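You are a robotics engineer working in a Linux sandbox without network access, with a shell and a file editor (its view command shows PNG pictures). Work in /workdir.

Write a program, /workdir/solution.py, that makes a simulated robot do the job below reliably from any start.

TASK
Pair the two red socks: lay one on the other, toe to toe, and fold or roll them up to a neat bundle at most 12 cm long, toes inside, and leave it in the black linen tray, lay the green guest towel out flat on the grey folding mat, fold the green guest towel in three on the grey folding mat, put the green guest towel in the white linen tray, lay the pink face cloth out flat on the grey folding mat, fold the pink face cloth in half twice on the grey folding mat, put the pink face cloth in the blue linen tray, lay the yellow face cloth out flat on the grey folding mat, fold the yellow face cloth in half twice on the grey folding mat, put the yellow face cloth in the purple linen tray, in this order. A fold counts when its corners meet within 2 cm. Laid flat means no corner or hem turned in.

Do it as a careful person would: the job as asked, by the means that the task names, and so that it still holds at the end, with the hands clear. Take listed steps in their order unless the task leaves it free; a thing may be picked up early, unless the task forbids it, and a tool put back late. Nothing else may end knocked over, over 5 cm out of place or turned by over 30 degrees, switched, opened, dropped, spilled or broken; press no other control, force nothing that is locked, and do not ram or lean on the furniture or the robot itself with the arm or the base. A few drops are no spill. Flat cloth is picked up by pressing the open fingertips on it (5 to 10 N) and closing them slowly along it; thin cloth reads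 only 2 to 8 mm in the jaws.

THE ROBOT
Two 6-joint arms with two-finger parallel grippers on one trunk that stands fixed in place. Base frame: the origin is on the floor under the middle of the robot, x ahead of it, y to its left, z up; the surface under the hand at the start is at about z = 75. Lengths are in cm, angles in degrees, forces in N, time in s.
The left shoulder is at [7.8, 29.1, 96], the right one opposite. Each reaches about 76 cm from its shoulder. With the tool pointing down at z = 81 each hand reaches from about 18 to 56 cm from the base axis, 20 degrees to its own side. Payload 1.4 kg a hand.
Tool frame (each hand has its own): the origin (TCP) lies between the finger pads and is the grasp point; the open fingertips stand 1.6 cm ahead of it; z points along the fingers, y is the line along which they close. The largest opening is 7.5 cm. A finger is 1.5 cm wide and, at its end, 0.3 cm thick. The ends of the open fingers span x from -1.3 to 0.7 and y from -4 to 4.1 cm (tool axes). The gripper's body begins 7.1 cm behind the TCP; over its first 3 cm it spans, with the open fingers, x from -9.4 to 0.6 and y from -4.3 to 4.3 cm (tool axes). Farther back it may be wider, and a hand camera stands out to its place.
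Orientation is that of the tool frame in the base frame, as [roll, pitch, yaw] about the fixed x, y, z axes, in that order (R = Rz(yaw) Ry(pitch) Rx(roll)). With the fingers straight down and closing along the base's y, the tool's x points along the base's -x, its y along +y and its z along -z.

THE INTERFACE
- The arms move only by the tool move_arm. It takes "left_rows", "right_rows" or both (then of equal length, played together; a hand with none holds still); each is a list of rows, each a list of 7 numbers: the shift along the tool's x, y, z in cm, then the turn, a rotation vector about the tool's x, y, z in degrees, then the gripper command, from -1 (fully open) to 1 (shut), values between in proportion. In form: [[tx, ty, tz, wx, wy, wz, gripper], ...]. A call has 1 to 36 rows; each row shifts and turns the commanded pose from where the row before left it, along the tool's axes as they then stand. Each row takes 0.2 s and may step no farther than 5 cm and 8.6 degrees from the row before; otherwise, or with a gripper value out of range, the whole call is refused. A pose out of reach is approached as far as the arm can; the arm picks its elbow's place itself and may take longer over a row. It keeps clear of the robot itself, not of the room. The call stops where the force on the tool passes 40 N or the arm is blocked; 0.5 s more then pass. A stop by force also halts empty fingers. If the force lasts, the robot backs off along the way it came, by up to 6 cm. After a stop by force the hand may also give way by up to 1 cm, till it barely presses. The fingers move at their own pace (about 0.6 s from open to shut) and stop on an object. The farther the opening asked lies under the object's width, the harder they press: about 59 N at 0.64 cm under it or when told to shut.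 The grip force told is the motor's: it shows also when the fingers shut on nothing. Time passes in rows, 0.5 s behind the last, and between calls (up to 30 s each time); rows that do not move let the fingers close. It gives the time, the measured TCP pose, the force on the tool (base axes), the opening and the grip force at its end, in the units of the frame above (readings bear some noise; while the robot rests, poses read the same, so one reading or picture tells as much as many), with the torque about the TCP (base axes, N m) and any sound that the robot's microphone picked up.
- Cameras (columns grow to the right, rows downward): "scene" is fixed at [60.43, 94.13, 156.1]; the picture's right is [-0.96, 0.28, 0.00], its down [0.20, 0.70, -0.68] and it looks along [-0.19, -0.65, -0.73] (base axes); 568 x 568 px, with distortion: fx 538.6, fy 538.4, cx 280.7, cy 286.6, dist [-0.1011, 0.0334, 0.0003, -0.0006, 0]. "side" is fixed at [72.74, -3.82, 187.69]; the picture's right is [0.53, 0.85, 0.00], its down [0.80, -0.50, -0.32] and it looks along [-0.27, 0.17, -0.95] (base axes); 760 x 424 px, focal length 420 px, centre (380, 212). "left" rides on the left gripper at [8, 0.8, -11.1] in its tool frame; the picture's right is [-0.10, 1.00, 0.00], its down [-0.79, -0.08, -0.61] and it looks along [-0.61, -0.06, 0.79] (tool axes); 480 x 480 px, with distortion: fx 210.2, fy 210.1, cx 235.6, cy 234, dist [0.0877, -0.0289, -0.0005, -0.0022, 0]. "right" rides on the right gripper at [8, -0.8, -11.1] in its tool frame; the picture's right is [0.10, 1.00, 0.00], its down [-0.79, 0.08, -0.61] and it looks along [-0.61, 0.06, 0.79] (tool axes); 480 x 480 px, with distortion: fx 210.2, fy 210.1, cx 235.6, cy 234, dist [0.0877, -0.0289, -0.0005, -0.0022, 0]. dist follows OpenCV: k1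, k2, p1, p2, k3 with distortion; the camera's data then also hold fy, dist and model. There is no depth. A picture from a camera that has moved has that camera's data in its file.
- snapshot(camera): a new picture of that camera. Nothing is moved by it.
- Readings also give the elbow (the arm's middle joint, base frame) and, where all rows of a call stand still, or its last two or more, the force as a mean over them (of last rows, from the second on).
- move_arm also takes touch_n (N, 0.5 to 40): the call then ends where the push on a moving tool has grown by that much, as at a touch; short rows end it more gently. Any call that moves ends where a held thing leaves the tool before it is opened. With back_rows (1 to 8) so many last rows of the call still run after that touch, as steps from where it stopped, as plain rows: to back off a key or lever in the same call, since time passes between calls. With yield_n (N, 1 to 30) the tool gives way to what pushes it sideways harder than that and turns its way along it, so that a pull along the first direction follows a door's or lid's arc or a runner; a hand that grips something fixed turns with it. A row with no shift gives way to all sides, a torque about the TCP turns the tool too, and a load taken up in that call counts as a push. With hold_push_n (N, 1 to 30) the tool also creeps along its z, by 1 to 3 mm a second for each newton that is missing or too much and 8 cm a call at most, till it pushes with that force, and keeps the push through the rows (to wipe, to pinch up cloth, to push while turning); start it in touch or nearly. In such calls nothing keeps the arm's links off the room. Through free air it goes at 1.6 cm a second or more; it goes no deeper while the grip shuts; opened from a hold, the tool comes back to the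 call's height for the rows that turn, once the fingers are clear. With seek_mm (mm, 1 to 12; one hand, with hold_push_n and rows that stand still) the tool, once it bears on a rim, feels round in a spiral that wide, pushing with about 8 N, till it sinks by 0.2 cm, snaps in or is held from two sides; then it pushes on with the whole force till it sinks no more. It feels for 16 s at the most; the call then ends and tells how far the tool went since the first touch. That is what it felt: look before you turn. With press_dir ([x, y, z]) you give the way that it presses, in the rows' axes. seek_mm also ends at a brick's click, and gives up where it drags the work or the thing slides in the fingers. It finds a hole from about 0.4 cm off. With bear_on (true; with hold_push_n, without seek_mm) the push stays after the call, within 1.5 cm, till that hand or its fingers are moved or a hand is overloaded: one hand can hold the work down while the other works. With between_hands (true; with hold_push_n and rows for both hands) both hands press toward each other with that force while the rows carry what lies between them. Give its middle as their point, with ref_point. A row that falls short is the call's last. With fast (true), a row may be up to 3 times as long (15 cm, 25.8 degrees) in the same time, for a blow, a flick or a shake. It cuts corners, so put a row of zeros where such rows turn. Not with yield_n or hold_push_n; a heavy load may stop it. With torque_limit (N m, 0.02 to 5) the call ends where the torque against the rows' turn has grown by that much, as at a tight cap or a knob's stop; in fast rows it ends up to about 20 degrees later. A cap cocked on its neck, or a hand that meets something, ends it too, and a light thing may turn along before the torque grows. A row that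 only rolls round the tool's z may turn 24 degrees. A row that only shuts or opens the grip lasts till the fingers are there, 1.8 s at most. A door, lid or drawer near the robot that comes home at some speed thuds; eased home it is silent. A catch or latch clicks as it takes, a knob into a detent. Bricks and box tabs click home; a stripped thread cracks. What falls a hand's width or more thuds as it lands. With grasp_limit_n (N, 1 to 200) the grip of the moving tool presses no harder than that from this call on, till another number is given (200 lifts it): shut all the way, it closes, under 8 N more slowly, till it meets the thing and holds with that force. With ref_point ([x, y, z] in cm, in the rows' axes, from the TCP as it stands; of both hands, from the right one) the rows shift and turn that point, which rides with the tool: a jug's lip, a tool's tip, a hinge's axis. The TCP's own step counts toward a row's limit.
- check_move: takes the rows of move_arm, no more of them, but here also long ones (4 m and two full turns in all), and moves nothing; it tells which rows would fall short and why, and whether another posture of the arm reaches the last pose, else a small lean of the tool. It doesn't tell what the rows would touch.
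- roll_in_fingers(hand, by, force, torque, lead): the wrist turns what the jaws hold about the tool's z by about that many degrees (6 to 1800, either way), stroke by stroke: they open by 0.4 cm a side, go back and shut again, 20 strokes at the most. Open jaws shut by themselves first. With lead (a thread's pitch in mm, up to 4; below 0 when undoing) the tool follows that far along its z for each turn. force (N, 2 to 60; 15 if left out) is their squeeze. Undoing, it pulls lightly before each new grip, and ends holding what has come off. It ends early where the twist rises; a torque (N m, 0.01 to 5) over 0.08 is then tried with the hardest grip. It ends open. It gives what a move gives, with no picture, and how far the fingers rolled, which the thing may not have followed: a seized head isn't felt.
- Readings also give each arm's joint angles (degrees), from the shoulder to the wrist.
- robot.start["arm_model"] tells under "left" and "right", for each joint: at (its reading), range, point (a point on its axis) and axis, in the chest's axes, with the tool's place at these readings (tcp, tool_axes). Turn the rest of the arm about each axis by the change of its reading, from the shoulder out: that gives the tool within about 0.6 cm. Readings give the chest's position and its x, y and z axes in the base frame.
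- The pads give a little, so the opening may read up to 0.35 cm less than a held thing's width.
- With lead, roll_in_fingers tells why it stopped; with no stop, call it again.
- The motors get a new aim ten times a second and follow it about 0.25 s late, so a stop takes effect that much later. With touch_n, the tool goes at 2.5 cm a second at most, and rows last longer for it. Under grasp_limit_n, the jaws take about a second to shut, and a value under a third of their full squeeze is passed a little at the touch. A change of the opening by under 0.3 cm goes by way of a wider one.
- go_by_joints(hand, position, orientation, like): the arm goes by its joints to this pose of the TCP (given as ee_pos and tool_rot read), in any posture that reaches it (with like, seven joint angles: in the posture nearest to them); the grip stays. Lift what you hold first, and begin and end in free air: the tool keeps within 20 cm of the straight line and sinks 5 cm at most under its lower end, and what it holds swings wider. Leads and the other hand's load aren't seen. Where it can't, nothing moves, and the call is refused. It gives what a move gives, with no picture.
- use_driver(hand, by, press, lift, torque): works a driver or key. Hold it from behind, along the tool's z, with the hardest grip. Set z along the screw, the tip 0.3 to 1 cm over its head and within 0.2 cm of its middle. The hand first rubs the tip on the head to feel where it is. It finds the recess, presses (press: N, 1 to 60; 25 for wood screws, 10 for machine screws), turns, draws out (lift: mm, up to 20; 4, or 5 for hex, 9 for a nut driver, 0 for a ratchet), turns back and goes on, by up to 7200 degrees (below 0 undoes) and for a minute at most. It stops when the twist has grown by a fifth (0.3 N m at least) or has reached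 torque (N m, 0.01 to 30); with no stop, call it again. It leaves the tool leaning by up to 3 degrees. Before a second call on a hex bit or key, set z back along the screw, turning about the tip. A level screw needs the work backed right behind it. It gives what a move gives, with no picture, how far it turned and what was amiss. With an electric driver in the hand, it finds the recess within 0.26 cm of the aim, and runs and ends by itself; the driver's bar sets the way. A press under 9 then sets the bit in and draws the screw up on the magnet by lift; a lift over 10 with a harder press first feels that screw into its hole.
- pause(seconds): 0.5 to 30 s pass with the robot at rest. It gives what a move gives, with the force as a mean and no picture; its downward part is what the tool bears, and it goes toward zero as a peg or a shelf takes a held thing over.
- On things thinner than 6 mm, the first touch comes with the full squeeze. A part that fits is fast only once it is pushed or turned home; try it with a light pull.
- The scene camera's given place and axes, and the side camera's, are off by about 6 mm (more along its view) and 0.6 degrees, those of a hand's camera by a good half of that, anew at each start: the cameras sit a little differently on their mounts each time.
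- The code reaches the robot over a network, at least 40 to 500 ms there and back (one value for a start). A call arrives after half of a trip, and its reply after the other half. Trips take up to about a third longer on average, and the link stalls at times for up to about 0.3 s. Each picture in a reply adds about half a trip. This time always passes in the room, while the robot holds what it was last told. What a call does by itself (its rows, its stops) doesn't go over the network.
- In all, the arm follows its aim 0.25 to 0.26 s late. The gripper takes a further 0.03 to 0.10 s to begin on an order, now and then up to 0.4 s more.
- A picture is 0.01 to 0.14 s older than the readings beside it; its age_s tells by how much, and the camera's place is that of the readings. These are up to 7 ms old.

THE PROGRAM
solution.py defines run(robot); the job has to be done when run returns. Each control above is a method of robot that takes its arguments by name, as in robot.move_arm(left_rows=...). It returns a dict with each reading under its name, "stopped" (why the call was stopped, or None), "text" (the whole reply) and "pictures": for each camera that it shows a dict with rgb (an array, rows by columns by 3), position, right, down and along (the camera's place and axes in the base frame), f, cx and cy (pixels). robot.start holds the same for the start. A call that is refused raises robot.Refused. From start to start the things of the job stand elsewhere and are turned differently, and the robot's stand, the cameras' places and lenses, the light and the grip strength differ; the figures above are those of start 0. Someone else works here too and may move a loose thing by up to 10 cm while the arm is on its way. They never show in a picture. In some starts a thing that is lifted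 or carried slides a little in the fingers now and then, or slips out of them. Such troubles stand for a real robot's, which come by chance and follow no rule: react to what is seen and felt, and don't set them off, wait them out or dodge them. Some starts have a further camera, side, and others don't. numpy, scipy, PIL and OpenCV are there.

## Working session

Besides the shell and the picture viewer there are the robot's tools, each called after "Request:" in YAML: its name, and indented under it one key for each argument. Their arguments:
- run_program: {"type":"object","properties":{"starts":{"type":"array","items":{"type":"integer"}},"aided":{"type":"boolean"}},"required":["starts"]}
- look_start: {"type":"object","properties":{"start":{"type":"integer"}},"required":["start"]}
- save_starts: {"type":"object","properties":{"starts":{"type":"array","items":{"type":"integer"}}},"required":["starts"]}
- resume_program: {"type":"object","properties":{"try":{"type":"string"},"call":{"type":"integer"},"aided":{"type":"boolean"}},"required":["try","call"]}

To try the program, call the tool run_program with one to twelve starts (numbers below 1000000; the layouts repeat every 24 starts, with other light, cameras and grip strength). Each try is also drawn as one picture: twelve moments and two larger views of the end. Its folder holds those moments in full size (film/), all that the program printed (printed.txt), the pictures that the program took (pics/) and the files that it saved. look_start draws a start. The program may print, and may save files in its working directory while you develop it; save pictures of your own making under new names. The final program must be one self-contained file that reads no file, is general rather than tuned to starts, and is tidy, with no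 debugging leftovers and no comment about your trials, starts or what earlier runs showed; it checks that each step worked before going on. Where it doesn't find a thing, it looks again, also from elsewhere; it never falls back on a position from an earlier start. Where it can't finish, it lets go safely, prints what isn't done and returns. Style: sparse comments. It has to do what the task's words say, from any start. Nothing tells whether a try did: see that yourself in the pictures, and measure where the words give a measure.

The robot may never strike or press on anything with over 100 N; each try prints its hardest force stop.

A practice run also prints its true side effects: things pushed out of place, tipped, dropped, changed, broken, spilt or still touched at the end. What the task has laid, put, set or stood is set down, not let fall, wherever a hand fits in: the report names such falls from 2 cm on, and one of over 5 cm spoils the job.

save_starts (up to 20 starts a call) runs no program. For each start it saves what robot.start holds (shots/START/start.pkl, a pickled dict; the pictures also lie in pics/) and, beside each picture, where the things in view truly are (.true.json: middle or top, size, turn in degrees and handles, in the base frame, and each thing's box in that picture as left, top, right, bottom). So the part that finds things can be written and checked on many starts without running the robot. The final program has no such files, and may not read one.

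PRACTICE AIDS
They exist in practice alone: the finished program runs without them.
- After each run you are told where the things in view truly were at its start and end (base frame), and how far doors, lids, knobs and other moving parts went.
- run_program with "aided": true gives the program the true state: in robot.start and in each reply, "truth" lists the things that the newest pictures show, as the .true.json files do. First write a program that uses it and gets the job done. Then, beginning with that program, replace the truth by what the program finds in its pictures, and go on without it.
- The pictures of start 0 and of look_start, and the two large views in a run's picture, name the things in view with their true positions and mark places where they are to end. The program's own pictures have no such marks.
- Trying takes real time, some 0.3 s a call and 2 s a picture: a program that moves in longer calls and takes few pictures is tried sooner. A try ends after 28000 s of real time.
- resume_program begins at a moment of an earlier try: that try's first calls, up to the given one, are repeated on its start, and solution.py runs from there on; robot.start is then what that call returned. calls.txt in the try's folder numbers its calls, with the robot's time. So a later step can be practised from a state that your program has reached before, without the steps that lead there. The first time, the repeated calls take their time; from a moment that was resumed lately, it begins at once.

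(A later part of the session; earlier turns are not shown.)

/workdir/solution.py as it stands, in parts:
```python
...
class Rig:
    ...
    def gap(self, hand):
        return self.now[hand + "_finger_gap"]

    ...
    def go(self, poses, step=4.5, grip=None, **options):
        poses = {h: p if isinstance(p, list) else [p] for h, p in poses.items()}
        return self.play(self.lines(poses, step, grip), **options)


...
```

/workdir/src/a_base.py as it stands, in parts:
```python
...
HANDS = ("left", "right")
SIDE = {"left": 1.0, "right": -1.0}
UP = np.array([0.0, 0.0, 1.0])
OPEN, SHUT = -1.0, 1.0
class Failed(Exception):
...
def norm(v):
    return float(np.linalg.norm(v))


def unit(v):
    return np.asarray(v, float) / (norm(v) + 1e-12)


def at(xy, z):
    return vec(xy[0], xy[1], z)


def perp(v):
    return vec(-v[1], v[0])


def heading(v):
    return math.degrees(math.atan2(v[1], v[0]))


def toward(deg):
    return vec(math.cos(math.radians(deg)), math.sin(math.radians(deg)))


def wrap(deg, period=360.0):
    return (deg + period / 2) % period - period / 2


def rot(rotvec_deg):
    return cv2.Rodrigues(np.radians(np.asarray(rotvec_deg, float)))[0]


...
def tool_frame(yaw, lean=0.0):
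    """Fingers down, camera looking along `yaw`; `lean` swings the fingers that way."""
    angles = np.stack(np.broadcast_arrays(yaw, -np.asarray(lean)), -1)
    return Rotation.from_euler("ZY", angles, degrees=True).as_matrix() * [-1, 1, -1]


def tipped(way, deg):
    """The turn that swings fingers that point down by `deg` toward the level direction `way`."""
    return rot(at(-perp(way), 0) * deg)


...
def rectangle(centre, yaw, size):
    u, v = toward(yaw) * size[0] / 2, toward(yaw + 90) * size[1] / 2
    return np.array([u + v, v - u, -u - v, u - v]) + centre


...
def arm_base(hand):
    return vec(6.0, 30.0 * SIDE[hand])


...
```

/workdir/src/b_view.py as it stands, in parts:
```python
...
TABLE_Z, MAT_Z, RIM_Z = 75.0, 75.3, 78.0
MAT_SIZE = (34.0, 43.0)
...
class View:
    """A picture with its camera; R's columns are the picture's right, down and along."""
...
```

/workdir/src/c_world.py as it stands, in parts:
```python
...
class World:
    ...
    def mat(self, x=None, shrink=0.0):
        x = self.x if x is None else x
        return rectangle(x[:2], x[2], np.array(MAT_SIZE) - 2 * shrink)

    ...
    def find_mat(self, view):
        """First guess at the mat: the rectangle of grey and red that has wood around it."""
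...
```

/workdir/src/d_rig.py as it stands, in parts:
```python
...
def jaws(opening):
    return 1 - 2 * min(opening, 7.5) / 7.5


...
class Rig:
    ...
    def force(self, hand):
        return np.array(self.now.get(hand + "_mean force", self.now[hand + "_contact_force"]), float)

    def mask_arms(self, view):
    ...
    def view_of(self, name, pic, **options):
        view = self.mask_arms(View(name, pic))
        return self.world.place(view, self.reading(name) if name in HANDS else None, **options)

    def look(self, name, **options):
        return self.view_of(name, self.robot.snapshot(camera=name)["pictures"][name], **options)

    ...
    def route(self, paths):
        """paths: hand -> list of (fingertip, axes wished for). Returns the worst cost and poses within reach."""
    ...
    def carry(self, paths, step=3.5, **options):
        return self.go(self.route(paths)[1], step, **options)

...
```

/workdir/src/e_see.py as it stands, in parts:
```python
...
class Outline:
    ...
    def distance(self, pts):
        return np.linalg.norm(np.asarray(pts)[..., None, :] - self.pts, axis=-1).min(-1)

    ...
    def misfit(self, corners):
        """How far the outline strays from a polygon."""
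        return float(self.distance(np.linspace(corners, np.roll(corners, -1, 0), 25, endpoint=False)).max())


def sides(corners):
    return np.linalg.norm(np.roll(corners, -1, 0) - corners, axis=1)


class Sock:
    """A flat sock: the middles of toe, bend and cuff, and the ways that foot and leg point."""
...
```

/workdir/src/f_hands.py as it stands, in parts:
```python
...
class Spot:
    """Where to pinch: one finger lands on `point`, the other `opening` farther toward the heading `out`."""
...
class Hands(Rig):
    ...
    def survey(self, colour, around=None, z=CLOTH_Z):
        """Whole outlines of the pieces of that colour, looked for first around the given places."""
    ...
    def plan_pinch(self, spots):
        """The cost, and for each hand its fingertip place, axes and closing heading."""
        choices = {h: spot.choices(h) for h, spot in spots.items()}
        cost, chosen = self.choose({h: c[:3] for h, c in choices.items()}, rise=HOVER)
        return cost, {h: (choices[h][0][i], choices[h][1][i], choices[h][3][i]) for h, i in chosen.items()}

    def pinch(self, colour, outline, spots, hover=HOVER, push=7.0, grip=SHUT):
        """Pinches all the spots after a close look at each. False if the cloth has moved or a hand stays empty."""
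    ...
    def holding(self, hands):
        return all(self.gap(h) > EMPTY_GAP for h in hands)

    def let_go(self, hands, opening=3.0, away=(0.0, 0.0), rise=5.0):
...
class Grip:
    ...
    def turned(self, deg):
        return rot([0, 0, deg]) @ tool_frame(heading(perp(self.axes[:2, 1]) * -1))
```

```bash
cd /workdir; cat > src/g_cloth.py <<'E'
# ---------------------------------------------------------------- laying out and folding

CORNER_BITE = 3.0  # from a corner's tip to the inner finger


class Linen:
    def __init__(self, colour, kind, size, tray):
        self.colour, self.name, self.size, self.tray = colour, f"{colour} {kind}", size, tray
        self.diagonal = math.hypot(*size)


def spaced(points, step=7.0):
    """The polyline after its first point, with no leg longer than `step`."""
    return [p for a, b in zip(points, points[1:]) for p in np.linspace(a, b, math.ceil(norm(b - a) / step + 1e-6) + 1)[1:]]


def off_square(corners, size):
    """How far a quad's sides and diagonals are from those of a rectangle of that size."""
    s = sides(corners)
    s = np.roll(s, 1) if (s[0] + s[2] < s[1] + s[3]) == (size[0] > size[1]) else s
    return max(np.abs(s - np.tile(size, 2)).max(), abs(norm(corners[0] - corners[2]) - norm(corners[1] - corners[3])) / 2)


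class Folder(Hands):
    """Lays linen out on the mat and folds it."""

    def on_mat(self, x, y):
        return self.world.x[:2] + toward(self.world.x[2]) * x + toward(self.world.x[2] + 90) * y

    def overhang(self, pts):
        rel = (pts - self.world.x[:2]) @ rot([0, 0, self.world.x[2]])[:2, :2]
        return (np.abs(rel) - np.array(MAT_SIZE) / 2).max(-1)

    def lies_flat(self, linen, outline):
        quad = outline.quad()
        self.robot.say("flat?", sides(quad), outline.misfit(quad), off_square(quad, linen.size), self.overhang(quad).max())  #DEV
        return outline.misfit(quad) < 1.0 and off_square(quad, linen.size) < 1.8 and self.overhang(quad).max() < 2.0

    def rate(self, linen, outline, known):
        """The outline's corners, each with its chance of being one of the cloth's own."""
        corners = outline.corners()
        for c in corners:
            c.chance = 0.05 + 0.6 * math.exp(-((c.angle - 85) / 25) ** 2 - (c.blunt / 1.0) ** 2)
        self.robot.oracle(linen, outline, corners, known)  #DEV
        return corners

    def pair_spots(self, left, right):
        """Spots for two corners, with the turn that brings each to lie outward when the cloth is laid."""
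        spots, turn = {}, wrap(self.world.x[2] + 90 - heading(left.point - right.point))
        for h, c in zip(HANDS, (left, right)):
            out = wrap(SIDE[h] * (c.out + turn) - 90) + 90
            twist = SIDE[h] * ((125 if out > 60 else -55) - out)
            spots[h] = Spot(c.point - CORNER_BITE * toward(c.out), c.out, 40, ends=self.on_mat(0, 12 * SIDE[h]), turn=turn + twist)
        return spots

    def next_hold(self, linen, outline, corners):
        """The spots, for one hand or two, that promise to open the cloth most."""
        long, short = linen.size
        options = []
        for i, a in enumerate(corners):
            spot = Spot(a.point - CORNER_BITE * toward(a.out), a.out, 60)
            worth = 0.12 * a.chance + 0.001 * norm(a.point - outline.centre)
            options += [(worth, {h: spot}) for h in HANDS]
            for b in corners[:i]:
                d = norm(a.point - b.point)
                on_edge = outline.distance(np.linspace(a.point, b.point, 12)).max() < 2.5
                worth = 0.3 if d > long + 1.5 else 1.0 if d > long - 4 and on_edge else 0.45 if d > short + 1.5 else 0.35
                if long > short and d < short + 1.5:
                    worth = 0.05 if on_edge and d > short - 4 else 0.2
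                if d > 12:
                    options += [(worth * a.chance * b.chance, self.pair_spots(*pair)) for pair in ((a, b), (b, a))]
        best = (0.0, None)
        for worth, spots in sorted(options, key=lambda o: -o[0]):
            if worth <= best[0]:
                break
            cost = self.plan_pinch(spots)[0]
            if len(spots) == 2:
                cost += (wrap(heading(spots["left"].point - spots["right"].point) - 90) / 70) ** 2
            if cost < BLOCKED:
                best = max(best, (worth / (1 + 0.08 * cost), spots), key=lambda o: o[0])
        return best[1]

    def drape(self, linen):
        """Lets the cloth hang from one hand and lays it down trailing. Returns where its two ends should be."""
        (hand, grip), best = next(iter(self.held.items())), (1e9,)
        for way in range(0, 360, 15):
            for share in (1.0, 0.85, 0.7):
                for x in (-3, 0, 3):
                    for y in (-8, -4, 0, 4, 8):
                        half = toward(way) * share * (linen.diagonal - 2) / 2
                        ends = self.on_mat(x, y) + np.array([-half, half])
                        own = np.linalg.norm(ends - arm_base(hand), axis=1)
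                        both = np.linalg.norm(ends[np.argsort(-ends[:, 1])] - [arm_base(h) for h in HANDS], axis=1)
                        beyond = np.r_[self.overhang(ends) + 1, own - 55, 24 - own, both - 52, 23 - ends[:, 0]]
                        cost = (np.maximum(beyond, 0).sum() + 14 * (1 - share) + 3 * toward(way)[0] ** 2 + abs(x) / 3
                                + norm(ends[0] - grip.tip[:2]) / 40)
                        best = min(best, (cost, way, ends), key=lambda o: o[0])
        _, way, (tail, head) = best
        yaw = heading(-perp(grip.axes[:2, 1]))
        facing = heading(head - arm_base(hand)) + wrap(way + 90 - heading(head - arm_base(hand)), 180)
        top = at(tail - 2 * toward(way), MAT_Z + linen.diagonal - 1)
        up = spaced([grip.tip, at(grip.tip + 0.2 * (top - grip.tip), MAT_Z + 18), top])
        down = spaced([top, at(head - 2 * toward(way), MAT_Z + 2.5), at(head, MAT_Z + 1.2)])
        frames = [grip.turned(t * wrap(facing - yaw)) for t in np.linspace(0, 1, len(up) + 1)[1:]]
        self.carry({hand: list(zip(up + down, frames + frames[-1:] * len(down)))}, 4.5)
        self.let_go([hand])
        return [head + 2 * toward(way), tail]

    def spread(self, linen, spots):
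        """Lifts the cloth with both hands, draws it taut and lays it down toward the robot. Returns the held corners."""
        tips, depth = np.array([self.held[h].tip for h in HANDS]), linen.size[1]
        span, angle = norm(tips[0] - tips[1]) - 1.0, heading(tips[0] - tips[1])
        ahead, turn = at(toward(self.world.x[2]), 0), wrap(self.world.x[2] + 90 - angle)
        room = (MAT_SIZE[1] - linen.size[0]) / 2 - 1.5
        end = at(self.on_mat(3.5 - depth / 2, np.clip(-self.world.x[1], -room, room)), MAT_Z + 0.9)
        top = end + ahead * (depth + 0.5) + UP * (depth - 0.5)

        def stops(middles, spans, shares):
            spans, shares = (np.broadcast_to(a, len(middles)) for a in (spans, shares))
            return {h: [(m + at(toward(angle + t * turn), 0) * s * SIDE[h] / 2,
                         self.held[h].turned(t * (spots[h].turn + spots[h].out - self.held[h].out)))
                        for m, s, t in zip(middles, spans, shares)] for h in HANDS}

        start = tips.mean(0)
        up = spaced([start, start + 4 * UP, at(start + 0.3 * (top - start), MAT_Z + 16), top], 6)
        self.carry(stops(up, span, np.linspace(0, 1, len(up))), 4.5)
        if self.holding(HANDS):
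            why = self.carry(stops([top] * 3, np.linspace(span, linen.diagonal - 2, 4)[1:], 1), 1.0, touch_n=5.0)
            span = norm(self.tip("left") - self.tip("right"))
            self.robot.say("taut", why, span, self.force("left"), self.force("right"), self.gap("left"), self.gap("right"))  #DEV
            self.robot.truth_say(linen.name)  #DEV
            span -= 1.2
        down = [top] + spaced([top, end + 3 * ahead + 1.5 * UP, end], 6)
        self.carry(stops(down, span, 1), 3.5)
        known = [self.tip(h)[:2] + toward(self.world.x[2] + 125 * SIDE[h]) * 2 for h in HANDS if self.holding([h])]
        self.let_go(HANDS)
        return known

    def lay_out(self, linen, outline=None):
        """Brings the linen flat onto the mat and returns its outline."""
        known = []
        for _ in range(self.robot.P.get("rounds", 14)):
            if outline is None:
                outline = self.survey(linen.colour, self.world.mat(shrink=3) if known else None)[0]
            self.robot.truth_say(linen.name)  #DEV
            if self.lies_flat(linen, outline):
                return outline
            spots = self.next_hold(linen, outline, self.rate(linen, outline, known))
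            if not spots:
                raise Failed(f"can't reach the {linen.name}")
            self.robot.say("hold", *[x for h, s in spots.items() for x in (h, s.point, s.out, s.turn)])  #DEV
            if self.pinch(linen.colour, outline, spots):
                known, outline = self.spread(linen, spots) if len(spots) == 2 else self.drape(linen), None
            else:
                outline = self.survey(linen.colour, outline.pts)[0]
        raise Failed(f"the {linen.name} won't lie flat")

    def turn_over(self, colour, outline, spots, height, arc=0.55, tilt=0.0, push=7.0):
        """Pinches the spots and takes each along an arc to where it ends, `height` over the mat."""
        if not self.pinch(colour, outline, spots, push=push):
            return False
        paths = {}
        for h, spot in spots.items():
            grip, end = self.held[h], at(spot.ends, MAT_Z + height)
            way = unit(end - grip.tip)[:2]
            paths[h] = [(grip.tip + (end - grip.tip) * (1 - math.cos(t)) / 2 + UP * arc * norm(end - grip.tip) / 2 * math.sin(t),
                         tipped(-way, tilt * max(0.0, -math.cos(t))) @ grip.turned(t / math.pi * (spot.turn + spot.out - grip.out)))
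                        for t in np.linspace(0, math.pi, 10)[1:]]
        why = self.carry(paths, 2.5)
        held = self.holding(spots)
        self.robot.say("over", *[x for h in spots for x in (self.tip(h) - paths[h][-1][0], self.force(h), self.gap(h))])  #DEV
        self.robot.extra_look(spots)  #DEV
        self.let_go(spots, self.robot.P.get("let", 3.0))
        return held and not why

    def fold_plans(self, quad, k, share, bite, opening, over, two):
        """Ways to fold side k of the quad over by that share of its depth, as (cost, spots)."""
        a, b, c, d = np.roll(quad, -k, 0)
        inward, plans = perp(unit(b - a)), []

        def spot(t):
            edge, goal = a + t * (b - a), d + t * (c - d)
            return Spot(edge + bite * inward, heading(-inward), 12, opening, edge + share * (goal - edge) - (bite - over) * inward)

        t = 2.0 / norm(b - a)
        for spots in ([dict(zip(hands, (spot(t), spot(1 - t)))) for hands in (HANDS, HANDS[::-1])] if two
                      else [{h: spot(0.5)} for h in HANDS]):
            cost, plan = self.plan_pinch(spots)
            cost += self.route({h: [(at(s.ends, MAT_Z + 1), tool_frame(heading(-perp(plan[h][1][:2, 1]))))] for h, s in spots.items()})[0]
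            plans.append((cost, spots))
        return plans

    def stow_plan(self, quad, ks, tray, bite, opening):
        """How to take the folded linen by one of the sides ks and which way to lay it into the tray."""
        plans = []
        for k in ks:
            a, b, c, d = np.roll(quad, -k, 0)
            inward, depth = perp(unit(b - a)), norm(c + d - a - b) / 2
            for way in tray.ways(norm(b - a)):
                for h in HANDS:
                    end = tray.centre + toward(way) * (depth / 2 - bite)
                    for flip in (0, 180):
                        spot = Spot((a + b) / 2 + bite * inward, heading(-inward), 12, opening, end, wrap(way + flip - heading(-inward)))
                        cost, plan = self.plan_pinch({h: spot})
                        R = tool_frame(heading(-perp(plan[h][1][:2, 1])) + spot.turn)
                        cost += 2 * self.route({h: [(at(end, MAT_Z + 1.5), R)]})[0] + abs(spot.turn) / 180 + flip / 180
                        plans.append((cost, {h: spot}, way, depth))
        return min(plans, key=lambda p: p[0])

    def lay_in(self, spots, way, depth, bite, height=1.5):
        """Carries what hangs from the hand over to its spot's end and lays it down trailing."""
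        (h, spot), = spots.items()
        grip, hang, ahead = self.held[h], depth - bite, at(toward(way), 0)
        end, turn = at(spot.ends, MAT_Z + height), spot.turn + spot.out - grip.out
        foot, back = at(end - ahead * (hang - 0.5), MAT_Z), at(toward(grip.out + 180), 0)
        top = MAT_Z + hang + 5.0
        up = [grip.tip + back * hang * 0.8 * (1 - math.cos(t)) + UP * hang * math.sin(t) for t in (0.4, 0.8, 1.2)]
        over = spaced([up[-1], at(grip.tip + 0.8 * hang * back, top), at(foot + ahead, top)])
        down = [foot + ahead * 1.0 + UP * (hang + 0.5)] + [
            foot + (end - foot) * math.sin(t) * 0.5 + (end - foot) * t / math.pi + UP * hang * (0.5 * math.cos(t) + 0.5 - t / math.pi)
            for t in np.linspace(0, math.pi / 2, 6)[1:]]
        frames = [grip.turned(t * turn) for t in np.r_[[0] * len(up), np.linspace(0, 1, len(over)), [1] * len(down)]]
        poses = self.route({h: list(zip(up + over + down, frames))})[1][h]
        self.go({h: poses[:-len(down)]}, 3.5)
        self.robot.extra_look(spots, "scene")  #DEV
        self.go({h: poses[-len(down):]}, 2.0)
        self.robot.say("in", self.tip(h) - end, self.force(h), self.gap(h))  #DEV
        self.let_go([h], 2.0)


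class Tray:
    def __init__(self, centre, yaw, size):
        self.centre, self.yaw, self.size = centre, yaw, size

    def ways(self, width):
        """The headings along which something this wide can be laid in."""
        return [self.yaw + 90 * k for k in range(4) if self.size[(k + 1) % 2] > width - 3]

    def corners(self, grow=0.0):
        return rectangle(self.centre, self.yaw, np.add(self.size, 2 * grow))
E
cat > src/dev.py <<'E'
import os, pickle, time, json, traceback
class TimeUp(BaseException): pass
class Tap:
    """dev only: records every call"""
    def __init__(self, robot, cap=1e9):
        self.r=robot; self.start=robot.start; self.Refused=robot.Refused; self.t0=time.time(); self.time=robot.start.get('time_s',0); self.cap=cap
        self.f=open('log.pkl','wb'); self.out=open('say.txt','w'); self.n=0; self.P={}
        self.no=int(os.getcwd().split('start')[-1].split('_')[0]); self.T={}; self.take(robot.start); self.k=0; self.rng=np.random.default_rng(self.no+int(self.t0)%1000*1000)
        self.use_oracle=False
    def take(self,r):
        k=0
        for t in r.get('truth',[]):
            n=t['name']
            if n=='red sock': n+=str(k); k+=1
            self.T[n]=t
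    def __getattr__(self, name):
        def call(**kw):
            if time.time()-self.t0>self.cap: raise TimeUp()
            r=getattr(self.r,name)(**kw); self.n+=1
            self.take(r)
            if 'time_s' in r: self.time=r['time_s']
            pickle.dump((name,kw,{k:v for k,v in r.items() if k!='pictures'},time.time()-self.t0),self.f); self.f.flush()
            if name=='move_arm':
                w=[l for l in r['text'].split('\n') if not l.startswith(('time_s','left_','right_','chest','left joints allow','right joints allow')) and 'changed by as much' not in l]
                if w: self.say('   !',' | '.join(w)[:200])
            return r
        return call
    def say(self,*a):
        f=lambda x:np.round(x,2 if np.size(x)==1 else 1).tolist() if isinstance(x,(np.ndarray,float,np.floating)) else x
        print('[#%d %.0f/%.0f]'%(self.n,self.time,time.time()-self.t0),*[str(f(x)).replace(', ',',') for x in a],file=self.out,flush=True)
    def off(self):
        return at(self.rig.world.x[:2]-np.array(self.T['grey folding mat']['top'][:2]),0)
    def true(self,name,key='own_corners'): return np.array(self.T[name][key])+self.off()
    def truth_say(self,name):
        if name in self.T: self.say('   true',self.true(name),self.T[name]['lies_open'],self.T[name]['top_z'])
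    def keep(self,tag,views,found=(),**more):
        self.k+=1; os.makedirs('v',exist_ok=True)
        vs=[]
        for view in views:
            d={k:v for k,v in view.__dict__.items() if k not in('ch','free')}; d['free']=np.packbits(view.free>0.5); d['cast']=self.rig.world.cast.get(view.name); vs.append(d)
        pickle.dump(dict(views=vs,mat=self.rig.world.x[:3].copy(),T=dict(self.T),n=self.n,pts=[o.pts for o in found],**more),open('v/%03d_%s.pkl'%(self.k,tag),'wb'))
    def extra_look(self,hands,cam=None):
        if self.P.get('extra'):
            for h in ([cam] if cam else hands): self.keep('extra',[self.rig.look(h)])
    def oracle(self,linen,outline,corners,known):
        if linen.name not in self.T: return
        C=self.true(linen.name)[:,:2]
        pickle.dump((self.k,linen.colour,known),open('known.pkl','ab'))
        d=[np.linalg.norm(C-c.point,axis=1).min() for c in corners]
        self.say('   cand',[(round(c.chance,2),round(float(x),1)) for c,x in zip(corners,d) if c.chance>0.15 or x<2])
        if self.use_oracle:
            for c,x in zip(corners,d): c.chance=0.95 if x<1.3 else 0.5 if x<2.2 else 0.03
    def result(self,**kw):
        kw={k:(v.tolist() if isinstance(v,np.ndarray) else v) for k,v in kw.items()}; kw['k']=self.k; kw['no']=self.no; kw['n']=self.n
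        print(json.dumps(kw,default=float),file=open('res.jsonl','a'))
    def pick(self,*a): return a[self.rng.integers(len(a))]
E
cat > src/x_e2.py <<'E'
LINENS=[Linen('green','guest towel',(40.0,25.0),'white'),Linen('pink','face cloth',(25.0,25.0),'blue'),Linen('yellow','face cloth',(25.0,25.0),'purple')]
def true_tray(tap,n):
    t=tap.T[n]; return Tray(tap.true(n,'top')[:2],t['yaw'],t['size'])
def best(plans): return min(plans,key=lambda p:p[0])
def socks(tap,f):
    P=dict(bite=tap.pick(2.0,2.6),opening=tap.pick(3.4,4.2),folds=tap.pick(2,3),arc=tap.pick(0.6,0.9),lift=tap.pick('across','soft','edge'),swap=tap.pick(0,1))
    tap.say('SOCKS',P); bite,op=P['bite'],P['opening']
    T=lambda:np.array([np.r_[tap.true('red sock%d'%k),[tap.true('red sock%d'%k,'neck')]] for k in (0,1)])
    found=f.survey('red',f.world.mat(shrink=2)); S=sorted((Sock(o) for o in found[:2]),key=lambda s:s.bend[0])
    low,top=S[::-1] if P['swap'] else S
    tap.say('socks',[np.round([s.toe,s.bend,s.cuff],1).tolist() for s in S])
    spots={'left':Spot(top.cuff-bite*top.leg,heading(top.leg),25,op),'right':Spot(top.toe-(bite+.4)*top.foot,heading(top.foot),25,op)}
    ends={'left':low.cuff-bite*low.leg,'right':low.toe-(bite+.4)*low.foot}; turn={'left':wrap(heading(low.leg)-heading(top.leg)),'right':wrap(heading(low.foot)-heading(top.foot))}
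    if not f.pinch('red',top.outline,spots): raise Failed('sock pinch')
    out=low.bend-(ends['left']+ends['right'])/2; sag=norm(out); out=at(unit(out),0)
    paths={}
    for h in HANDS:
        g=f.held[h]; e=at(ends[h],MAT_Z+1.2)
        pts=spaced([g.tip,g.tip+out*2+UP*(sag+5),e+out*(sag+3)+UP*(sag+4),e+out*1.5+UP*0.8,e],5)
        paths[h]=[(p,g.turned(min(1,2*t)*(turn[h]+spots[h].out-g.out))) for p,t in zip(pts,np.linspace(0,1,len(pts)))]
    n=min(map(len,paths.values()))
    paths={h:[p[i] for i in np.round(np.linspace(0,len(p)-1,n)).astype(int)] for h,p in paths.items()}
    f.carry(paths,3.0); f.let_go(HANDS)
    o=f.survey('red',low.outline.pts)[0]; t=T(); tap.say('paired',o.area/low.outline.area,(t[1]-t[0])[:,:2]); tap.result(what='pair',T=t,**P)
    s=Sock(o)
    def one(o,spot,height,arc):
        spots=best([(f.plan_pinch({h:spot})[0]+norm(spot.ends-arm_base(h))/30,{h:spot}) for h in HANDS])[1]
        ok=f.turn_over('red',o,spots,height,arc); o=f.survey('red',o.pts,CLOTH_Z+0.8)[0]
        tap.say('sockfold',ok,sides(o.quad()),T(),tap.T['red sock0']['top_z'],tap.T['red sock1']['top_z']); tap.result(what='sockfold',T=T(),quad=o.quad(),**P); return o
    foot=norm(s.toe-s.bend); leg=s.leg; b=bite+0.6; turn=wrap(heading(leg)-heading(-s.foot))
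    def ends_of(o):
        u=(o.cells-o.centre)@leg; return o.centre+leg*u.min(),o.centre+leg*u.max()
    if P['folds']==2:
        o=one(o,Spot(s.toe-b*s.foot,heading(s.foot),25,op+.6,s.bend+leg*(foot-b-1),turn),1.5,P['arc'])
        a,c=ends_of(o); o=one(o,Spot(a+leg*3,heading(-leg),25,5.0,c-leg*2.5),2.6,P['arc']+.15)
    else:
        o=one(o,Spot(s.toe-b*s.foot,heading(s.foot),25,op+.6,s.bend+s.foot*(b-.5)),1.5,P['arc']+.1)
        L=((o.cells-s.bend)@s.foot).max(); a=s.bend+s.foot*L
        o=one(o,Spot(a-3*s.foot,heading(s.foot),25,5.0,s.bend+leg*(L-3),turn),2.2,P['arc']+.15)
        a,c=ends_of(o); o=one(o,Spot(c-leg*b,heading(leg),25,op+.6,a+leg*(b+.5)),3.2,P['arc']+.3)
    tray=true_tray(tap,'linen sock'); a,c=ends_of(o); L=norm(c-a)
    if P['lift']=='edge':
        e,d=(c,leg) if P['folds']==2 else (a,-leg); cands=[Spot(e-d*3.5,heading(d),25,5.5)]
    else: cands=[Spot(o.centre-perp(leg)*3.75,heading(perp(leg)),15,7.5)]
    h='left'; spot=cands[0]
    spots=best([(f.plan_pinch({h:spot})[0]+max(0,norm(tray.centre-arm_base(h))-55),{h:spot}) for h in HANDS])[1]; h,=spots
    if not f.pinch('red',o,spots,hover=6,grip=jaws(2.5) if P['lift']=='soft' else SHUT): raise Failed('bundle')
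    g=f.held[h]; way=unit(tray.centre-arm_base(h)); far=norm(tray.centre-arm_base(h))
    end=at(tray.centre-way*(3.0 if P['lift']=='edge' else np.clip(far-64,0,2.5)),MAT_Z+2.0)
    yaw=heading(-perp(g.axes[:2,1])); turn=wrap(heading(way)-yaw)
    pts=spaced([g.tip,g.tip+UP*12,at(end,MAT_Z+14),end])
    cost,poses=f.route({h:[(p,g.turned(turn*min(1,1.5*t))) for p,t in zip(pts,np.linspace(0,1,len(pts)))]})
    f.go(poses,3.5); tap.say('tray',cost,far,f.tip(h)-end,f.gap(h),f.force(h)); tap.keep('extra',[f.look(h)])
    f.let_go([h],4.0 if P['lift']=='edge' else 5.0,away=-way*2,rise=7)
    o=f.survey('red',tray.corners(),CLOTH_Z+1.2)[0]; tap.say('stowed',sides(o.quad()),o.centre-tray.centre,T()); tap.result(what='sockstow',T=T(),quad=o.quad(),**P)
def linen_job(tap,f,L):
    tap.say('LINEN',L.name)
    o=f.lay_out(L); q=o.quad(); C=lambda:tap.true(L.name)
    tap.result(what='flat',name=L.name,C=C(),quad=q)
    towel=L.size[0]>L.size[1]; last=None
    for step in range(2):
        P=dict(bite=tap.pick(1.6,2.2),opening=tap.pick(3.0,3.8),arc=tap.pick(0.45,0.7,0.95),tilt=tap.pick(0,0,30),two=tap.pick(0,0,1) if towel or step==0 else 0)
        s=sides(q)
        if towel: ks=[k for k in range(4) if abs(unit(q[(k+1)%4]-q[k])[0])>0.7]
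        else: ks=list(range(4)) if step==0 else [k for k in range(4) if s[k]<s.mean()]
        if towel and step: ks=[k for k in ks if perp(unit(q[(k+1)%4]-q[k]))@last<0]
        share=2/3 if towel and step==0 else 1.0
        for two in (P['two'],0):
            cost,spots,k=best([(c+tap.rng.uniform(0,1),sp,k) for k in ks for c,sp in f.fold_plans(q,k,share,P['bite']+0.4*step*(not towel),P['opening']+0.6*step*(not towel),0,two)])
            if cost<7: break
        P['two']=two; last=perp(unit(q[(k+1)%4]-q[k])); C0=C(); q0=q
        tap.say('FOLD',step,P,cost,list(spots),last)
        ok=f.turn_over(L.colour,o,spots,1.0+0.5*step,P['arc'],P['tilt'])
        o=f.survey(L.colour,o.pts,CLOTH_Z+0.3*(step+1))[0]; q=o.quad(); tap.truth_say(L.name); tap.say('folded',ok,sides(q),o.misfit(q))
        tap.result(what='fold',name=L.name,step=step,C0=C0,C=C(),q0=q0,quad=q,side=k,way=last,ok=ok,misfit=o.misfit(q),top=tap.T[L.name]['top_z'],**P)
    tray=true_tray(tap,{'white':'linen towel','blue':'linen pink','purple':'linen yellow'}[L.tray])
    P=dict(bite=tap.pick(2.0,2.8),opening=tap.pick(4.0,5.0),mode=tap.pick('open','open','crease'))
    ks=[k for k in range(4) if perp(unit(q[(k+1)%4]-q[k]))@last*(1 if P['mode']=='crease' else -1)>0.7]
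    cost,spots,way,depth=f.stow_plan(q,ks,tray,P['bite'],P['opening']); tap.say('STOW',P,cost,list(spots),way,depth); C0=C()
    if not f.pinch(L.colour,o,spots): raise Failed('stow pinch')
    f.lay_in(spots,way,depth,P['bite'])
    o=f.survey(L.colour,tray.corners(),CLOTH_Z+0.7)[0]; q=o.quad(); tap.truth_say(L.name); tap.say('stowed',sides(q),o.centre-tray.centre)
    tap.result(what='stow',name=L.name,C0=C0,C=C(),quad=q,tray=tray.centre,way=way,**P)
def setup(robot,cap):
    tap=Tap(robot,cap); f=Folder(tap); tap.rig=f; d=robot.start
    f.world.find_mat(f.mask_arms(View('scene',d['pictures']['scene'])))
    for c in ('scene','left','right'): f.view_of(c,d['pictures'][c],tips=c in HANDS)
    return tap,f
def run(robot):
    tap,f=setup(robot,CAP); tap.use_oracle=True; tap.P.update(extra=1,rounds=7)
    k=tap.no%3
    try:
        socks(tap,f)
        for L in LINENS[k:]+LINENS[:k]: linen_job(tap,f,L)
    except (Exception,TimeUp): tap.say(traceback.format_exc()[-700:])
CAP=1500
E
cat tools/fake.py
```

```text
"""dry run of solution.py against a kinematic stand-in (no physics), to catch crashes"""
import sys,os,json,pickle,numpy as np
from scipy.spatial.transform import Rotation
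s=int(sys.argv[1]); G={}
os.makedirs(f'/tmp/dry_start{s}',exist_ok=True); os.chdir(f'/tmp/dry_start{s}')
exec(open('/workdir/solution.py').read(),G)
class Fake:
    class Refused(Exception): pass
    def __init__(self):
        self.start=d=pickle.load(open(f'/workdir/shots/{s}/start.pkl','rb'))
        d['truth']=json.load(open(f'/workdir/shots/{s}/pics/000_scene.true.json'))['things']
        self.P={h:(np.array(d[h+'_ee_pos']),Rotation.from_euler('xyz',d[h+'_tool_rot'],degrees=True).as_matrix()) for h in G['HANDS']}; self.t=0; self.d=dict(d)
    def move_arm(self,**kw):
        r=dict(self.d); r['text']='time_s'; r['pictures']={}
        for h in G['HANDS']:
            p,R=self.P[h]
            for row in kw.get(h+'_rows',[]):
                k=3 if kw.get('fast') else 1
                assert np.linalg.norm(row[:3])<=5*k and np.linalg.norm(row[3:6])<=8.6*k and -1<=row[6]<=1
                p=p+R@row[:3]; R=R@G['rot'](row[3:6]); r[h+'_finger_gap']=max(0.3,(1-row[6])*3.75)
                if G['slack'](h,p,R)<-1: print('slack',h,G['slack'](h,p,R),p.round(0),self.t)
            self.P[h]=p,R; r[h+'_ee_pos']=p; r[h+'_tool_rot']=Rotation.from_matrix(R).as_euler('xyz',degrees=True)
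            q=G['inverse'](h,p,R)
            if q is not None: r[h+'_joint angles']=np.insert(q,2,0)
        self.t+=0.8+0.2*max(len(v) for k,v in kw.items() if k.endswith('_rows') and isinstance(v,list)); r['time_s']=self.t; self.d=r
        return r
    def snapshot(self,camera):
        self.t+=0.4; p=dict(self.start['pictures'][camera]); p['rgb']=p['rgb']*0
        if camera in self.P:
            p0=np.array(self.start[camera+'_ee_pos']); R0=Rotation.from_euler('xyz',self.start[camera+'_tool_rot'],degrees=True).as_matrix(); q,R=self.P[camera]; D=R@R0.T
            p['position']=q+D@(p['position']-p0)
            for k in ('right','down','along'): p[k]=D@p[k]
        return {'pictures':{camera:p},'text':''}
G['run'](Fake()); print(open('say.txt').read()[-int(sys.argv[2]) if len(sys.argv)>2 else -600:])
```

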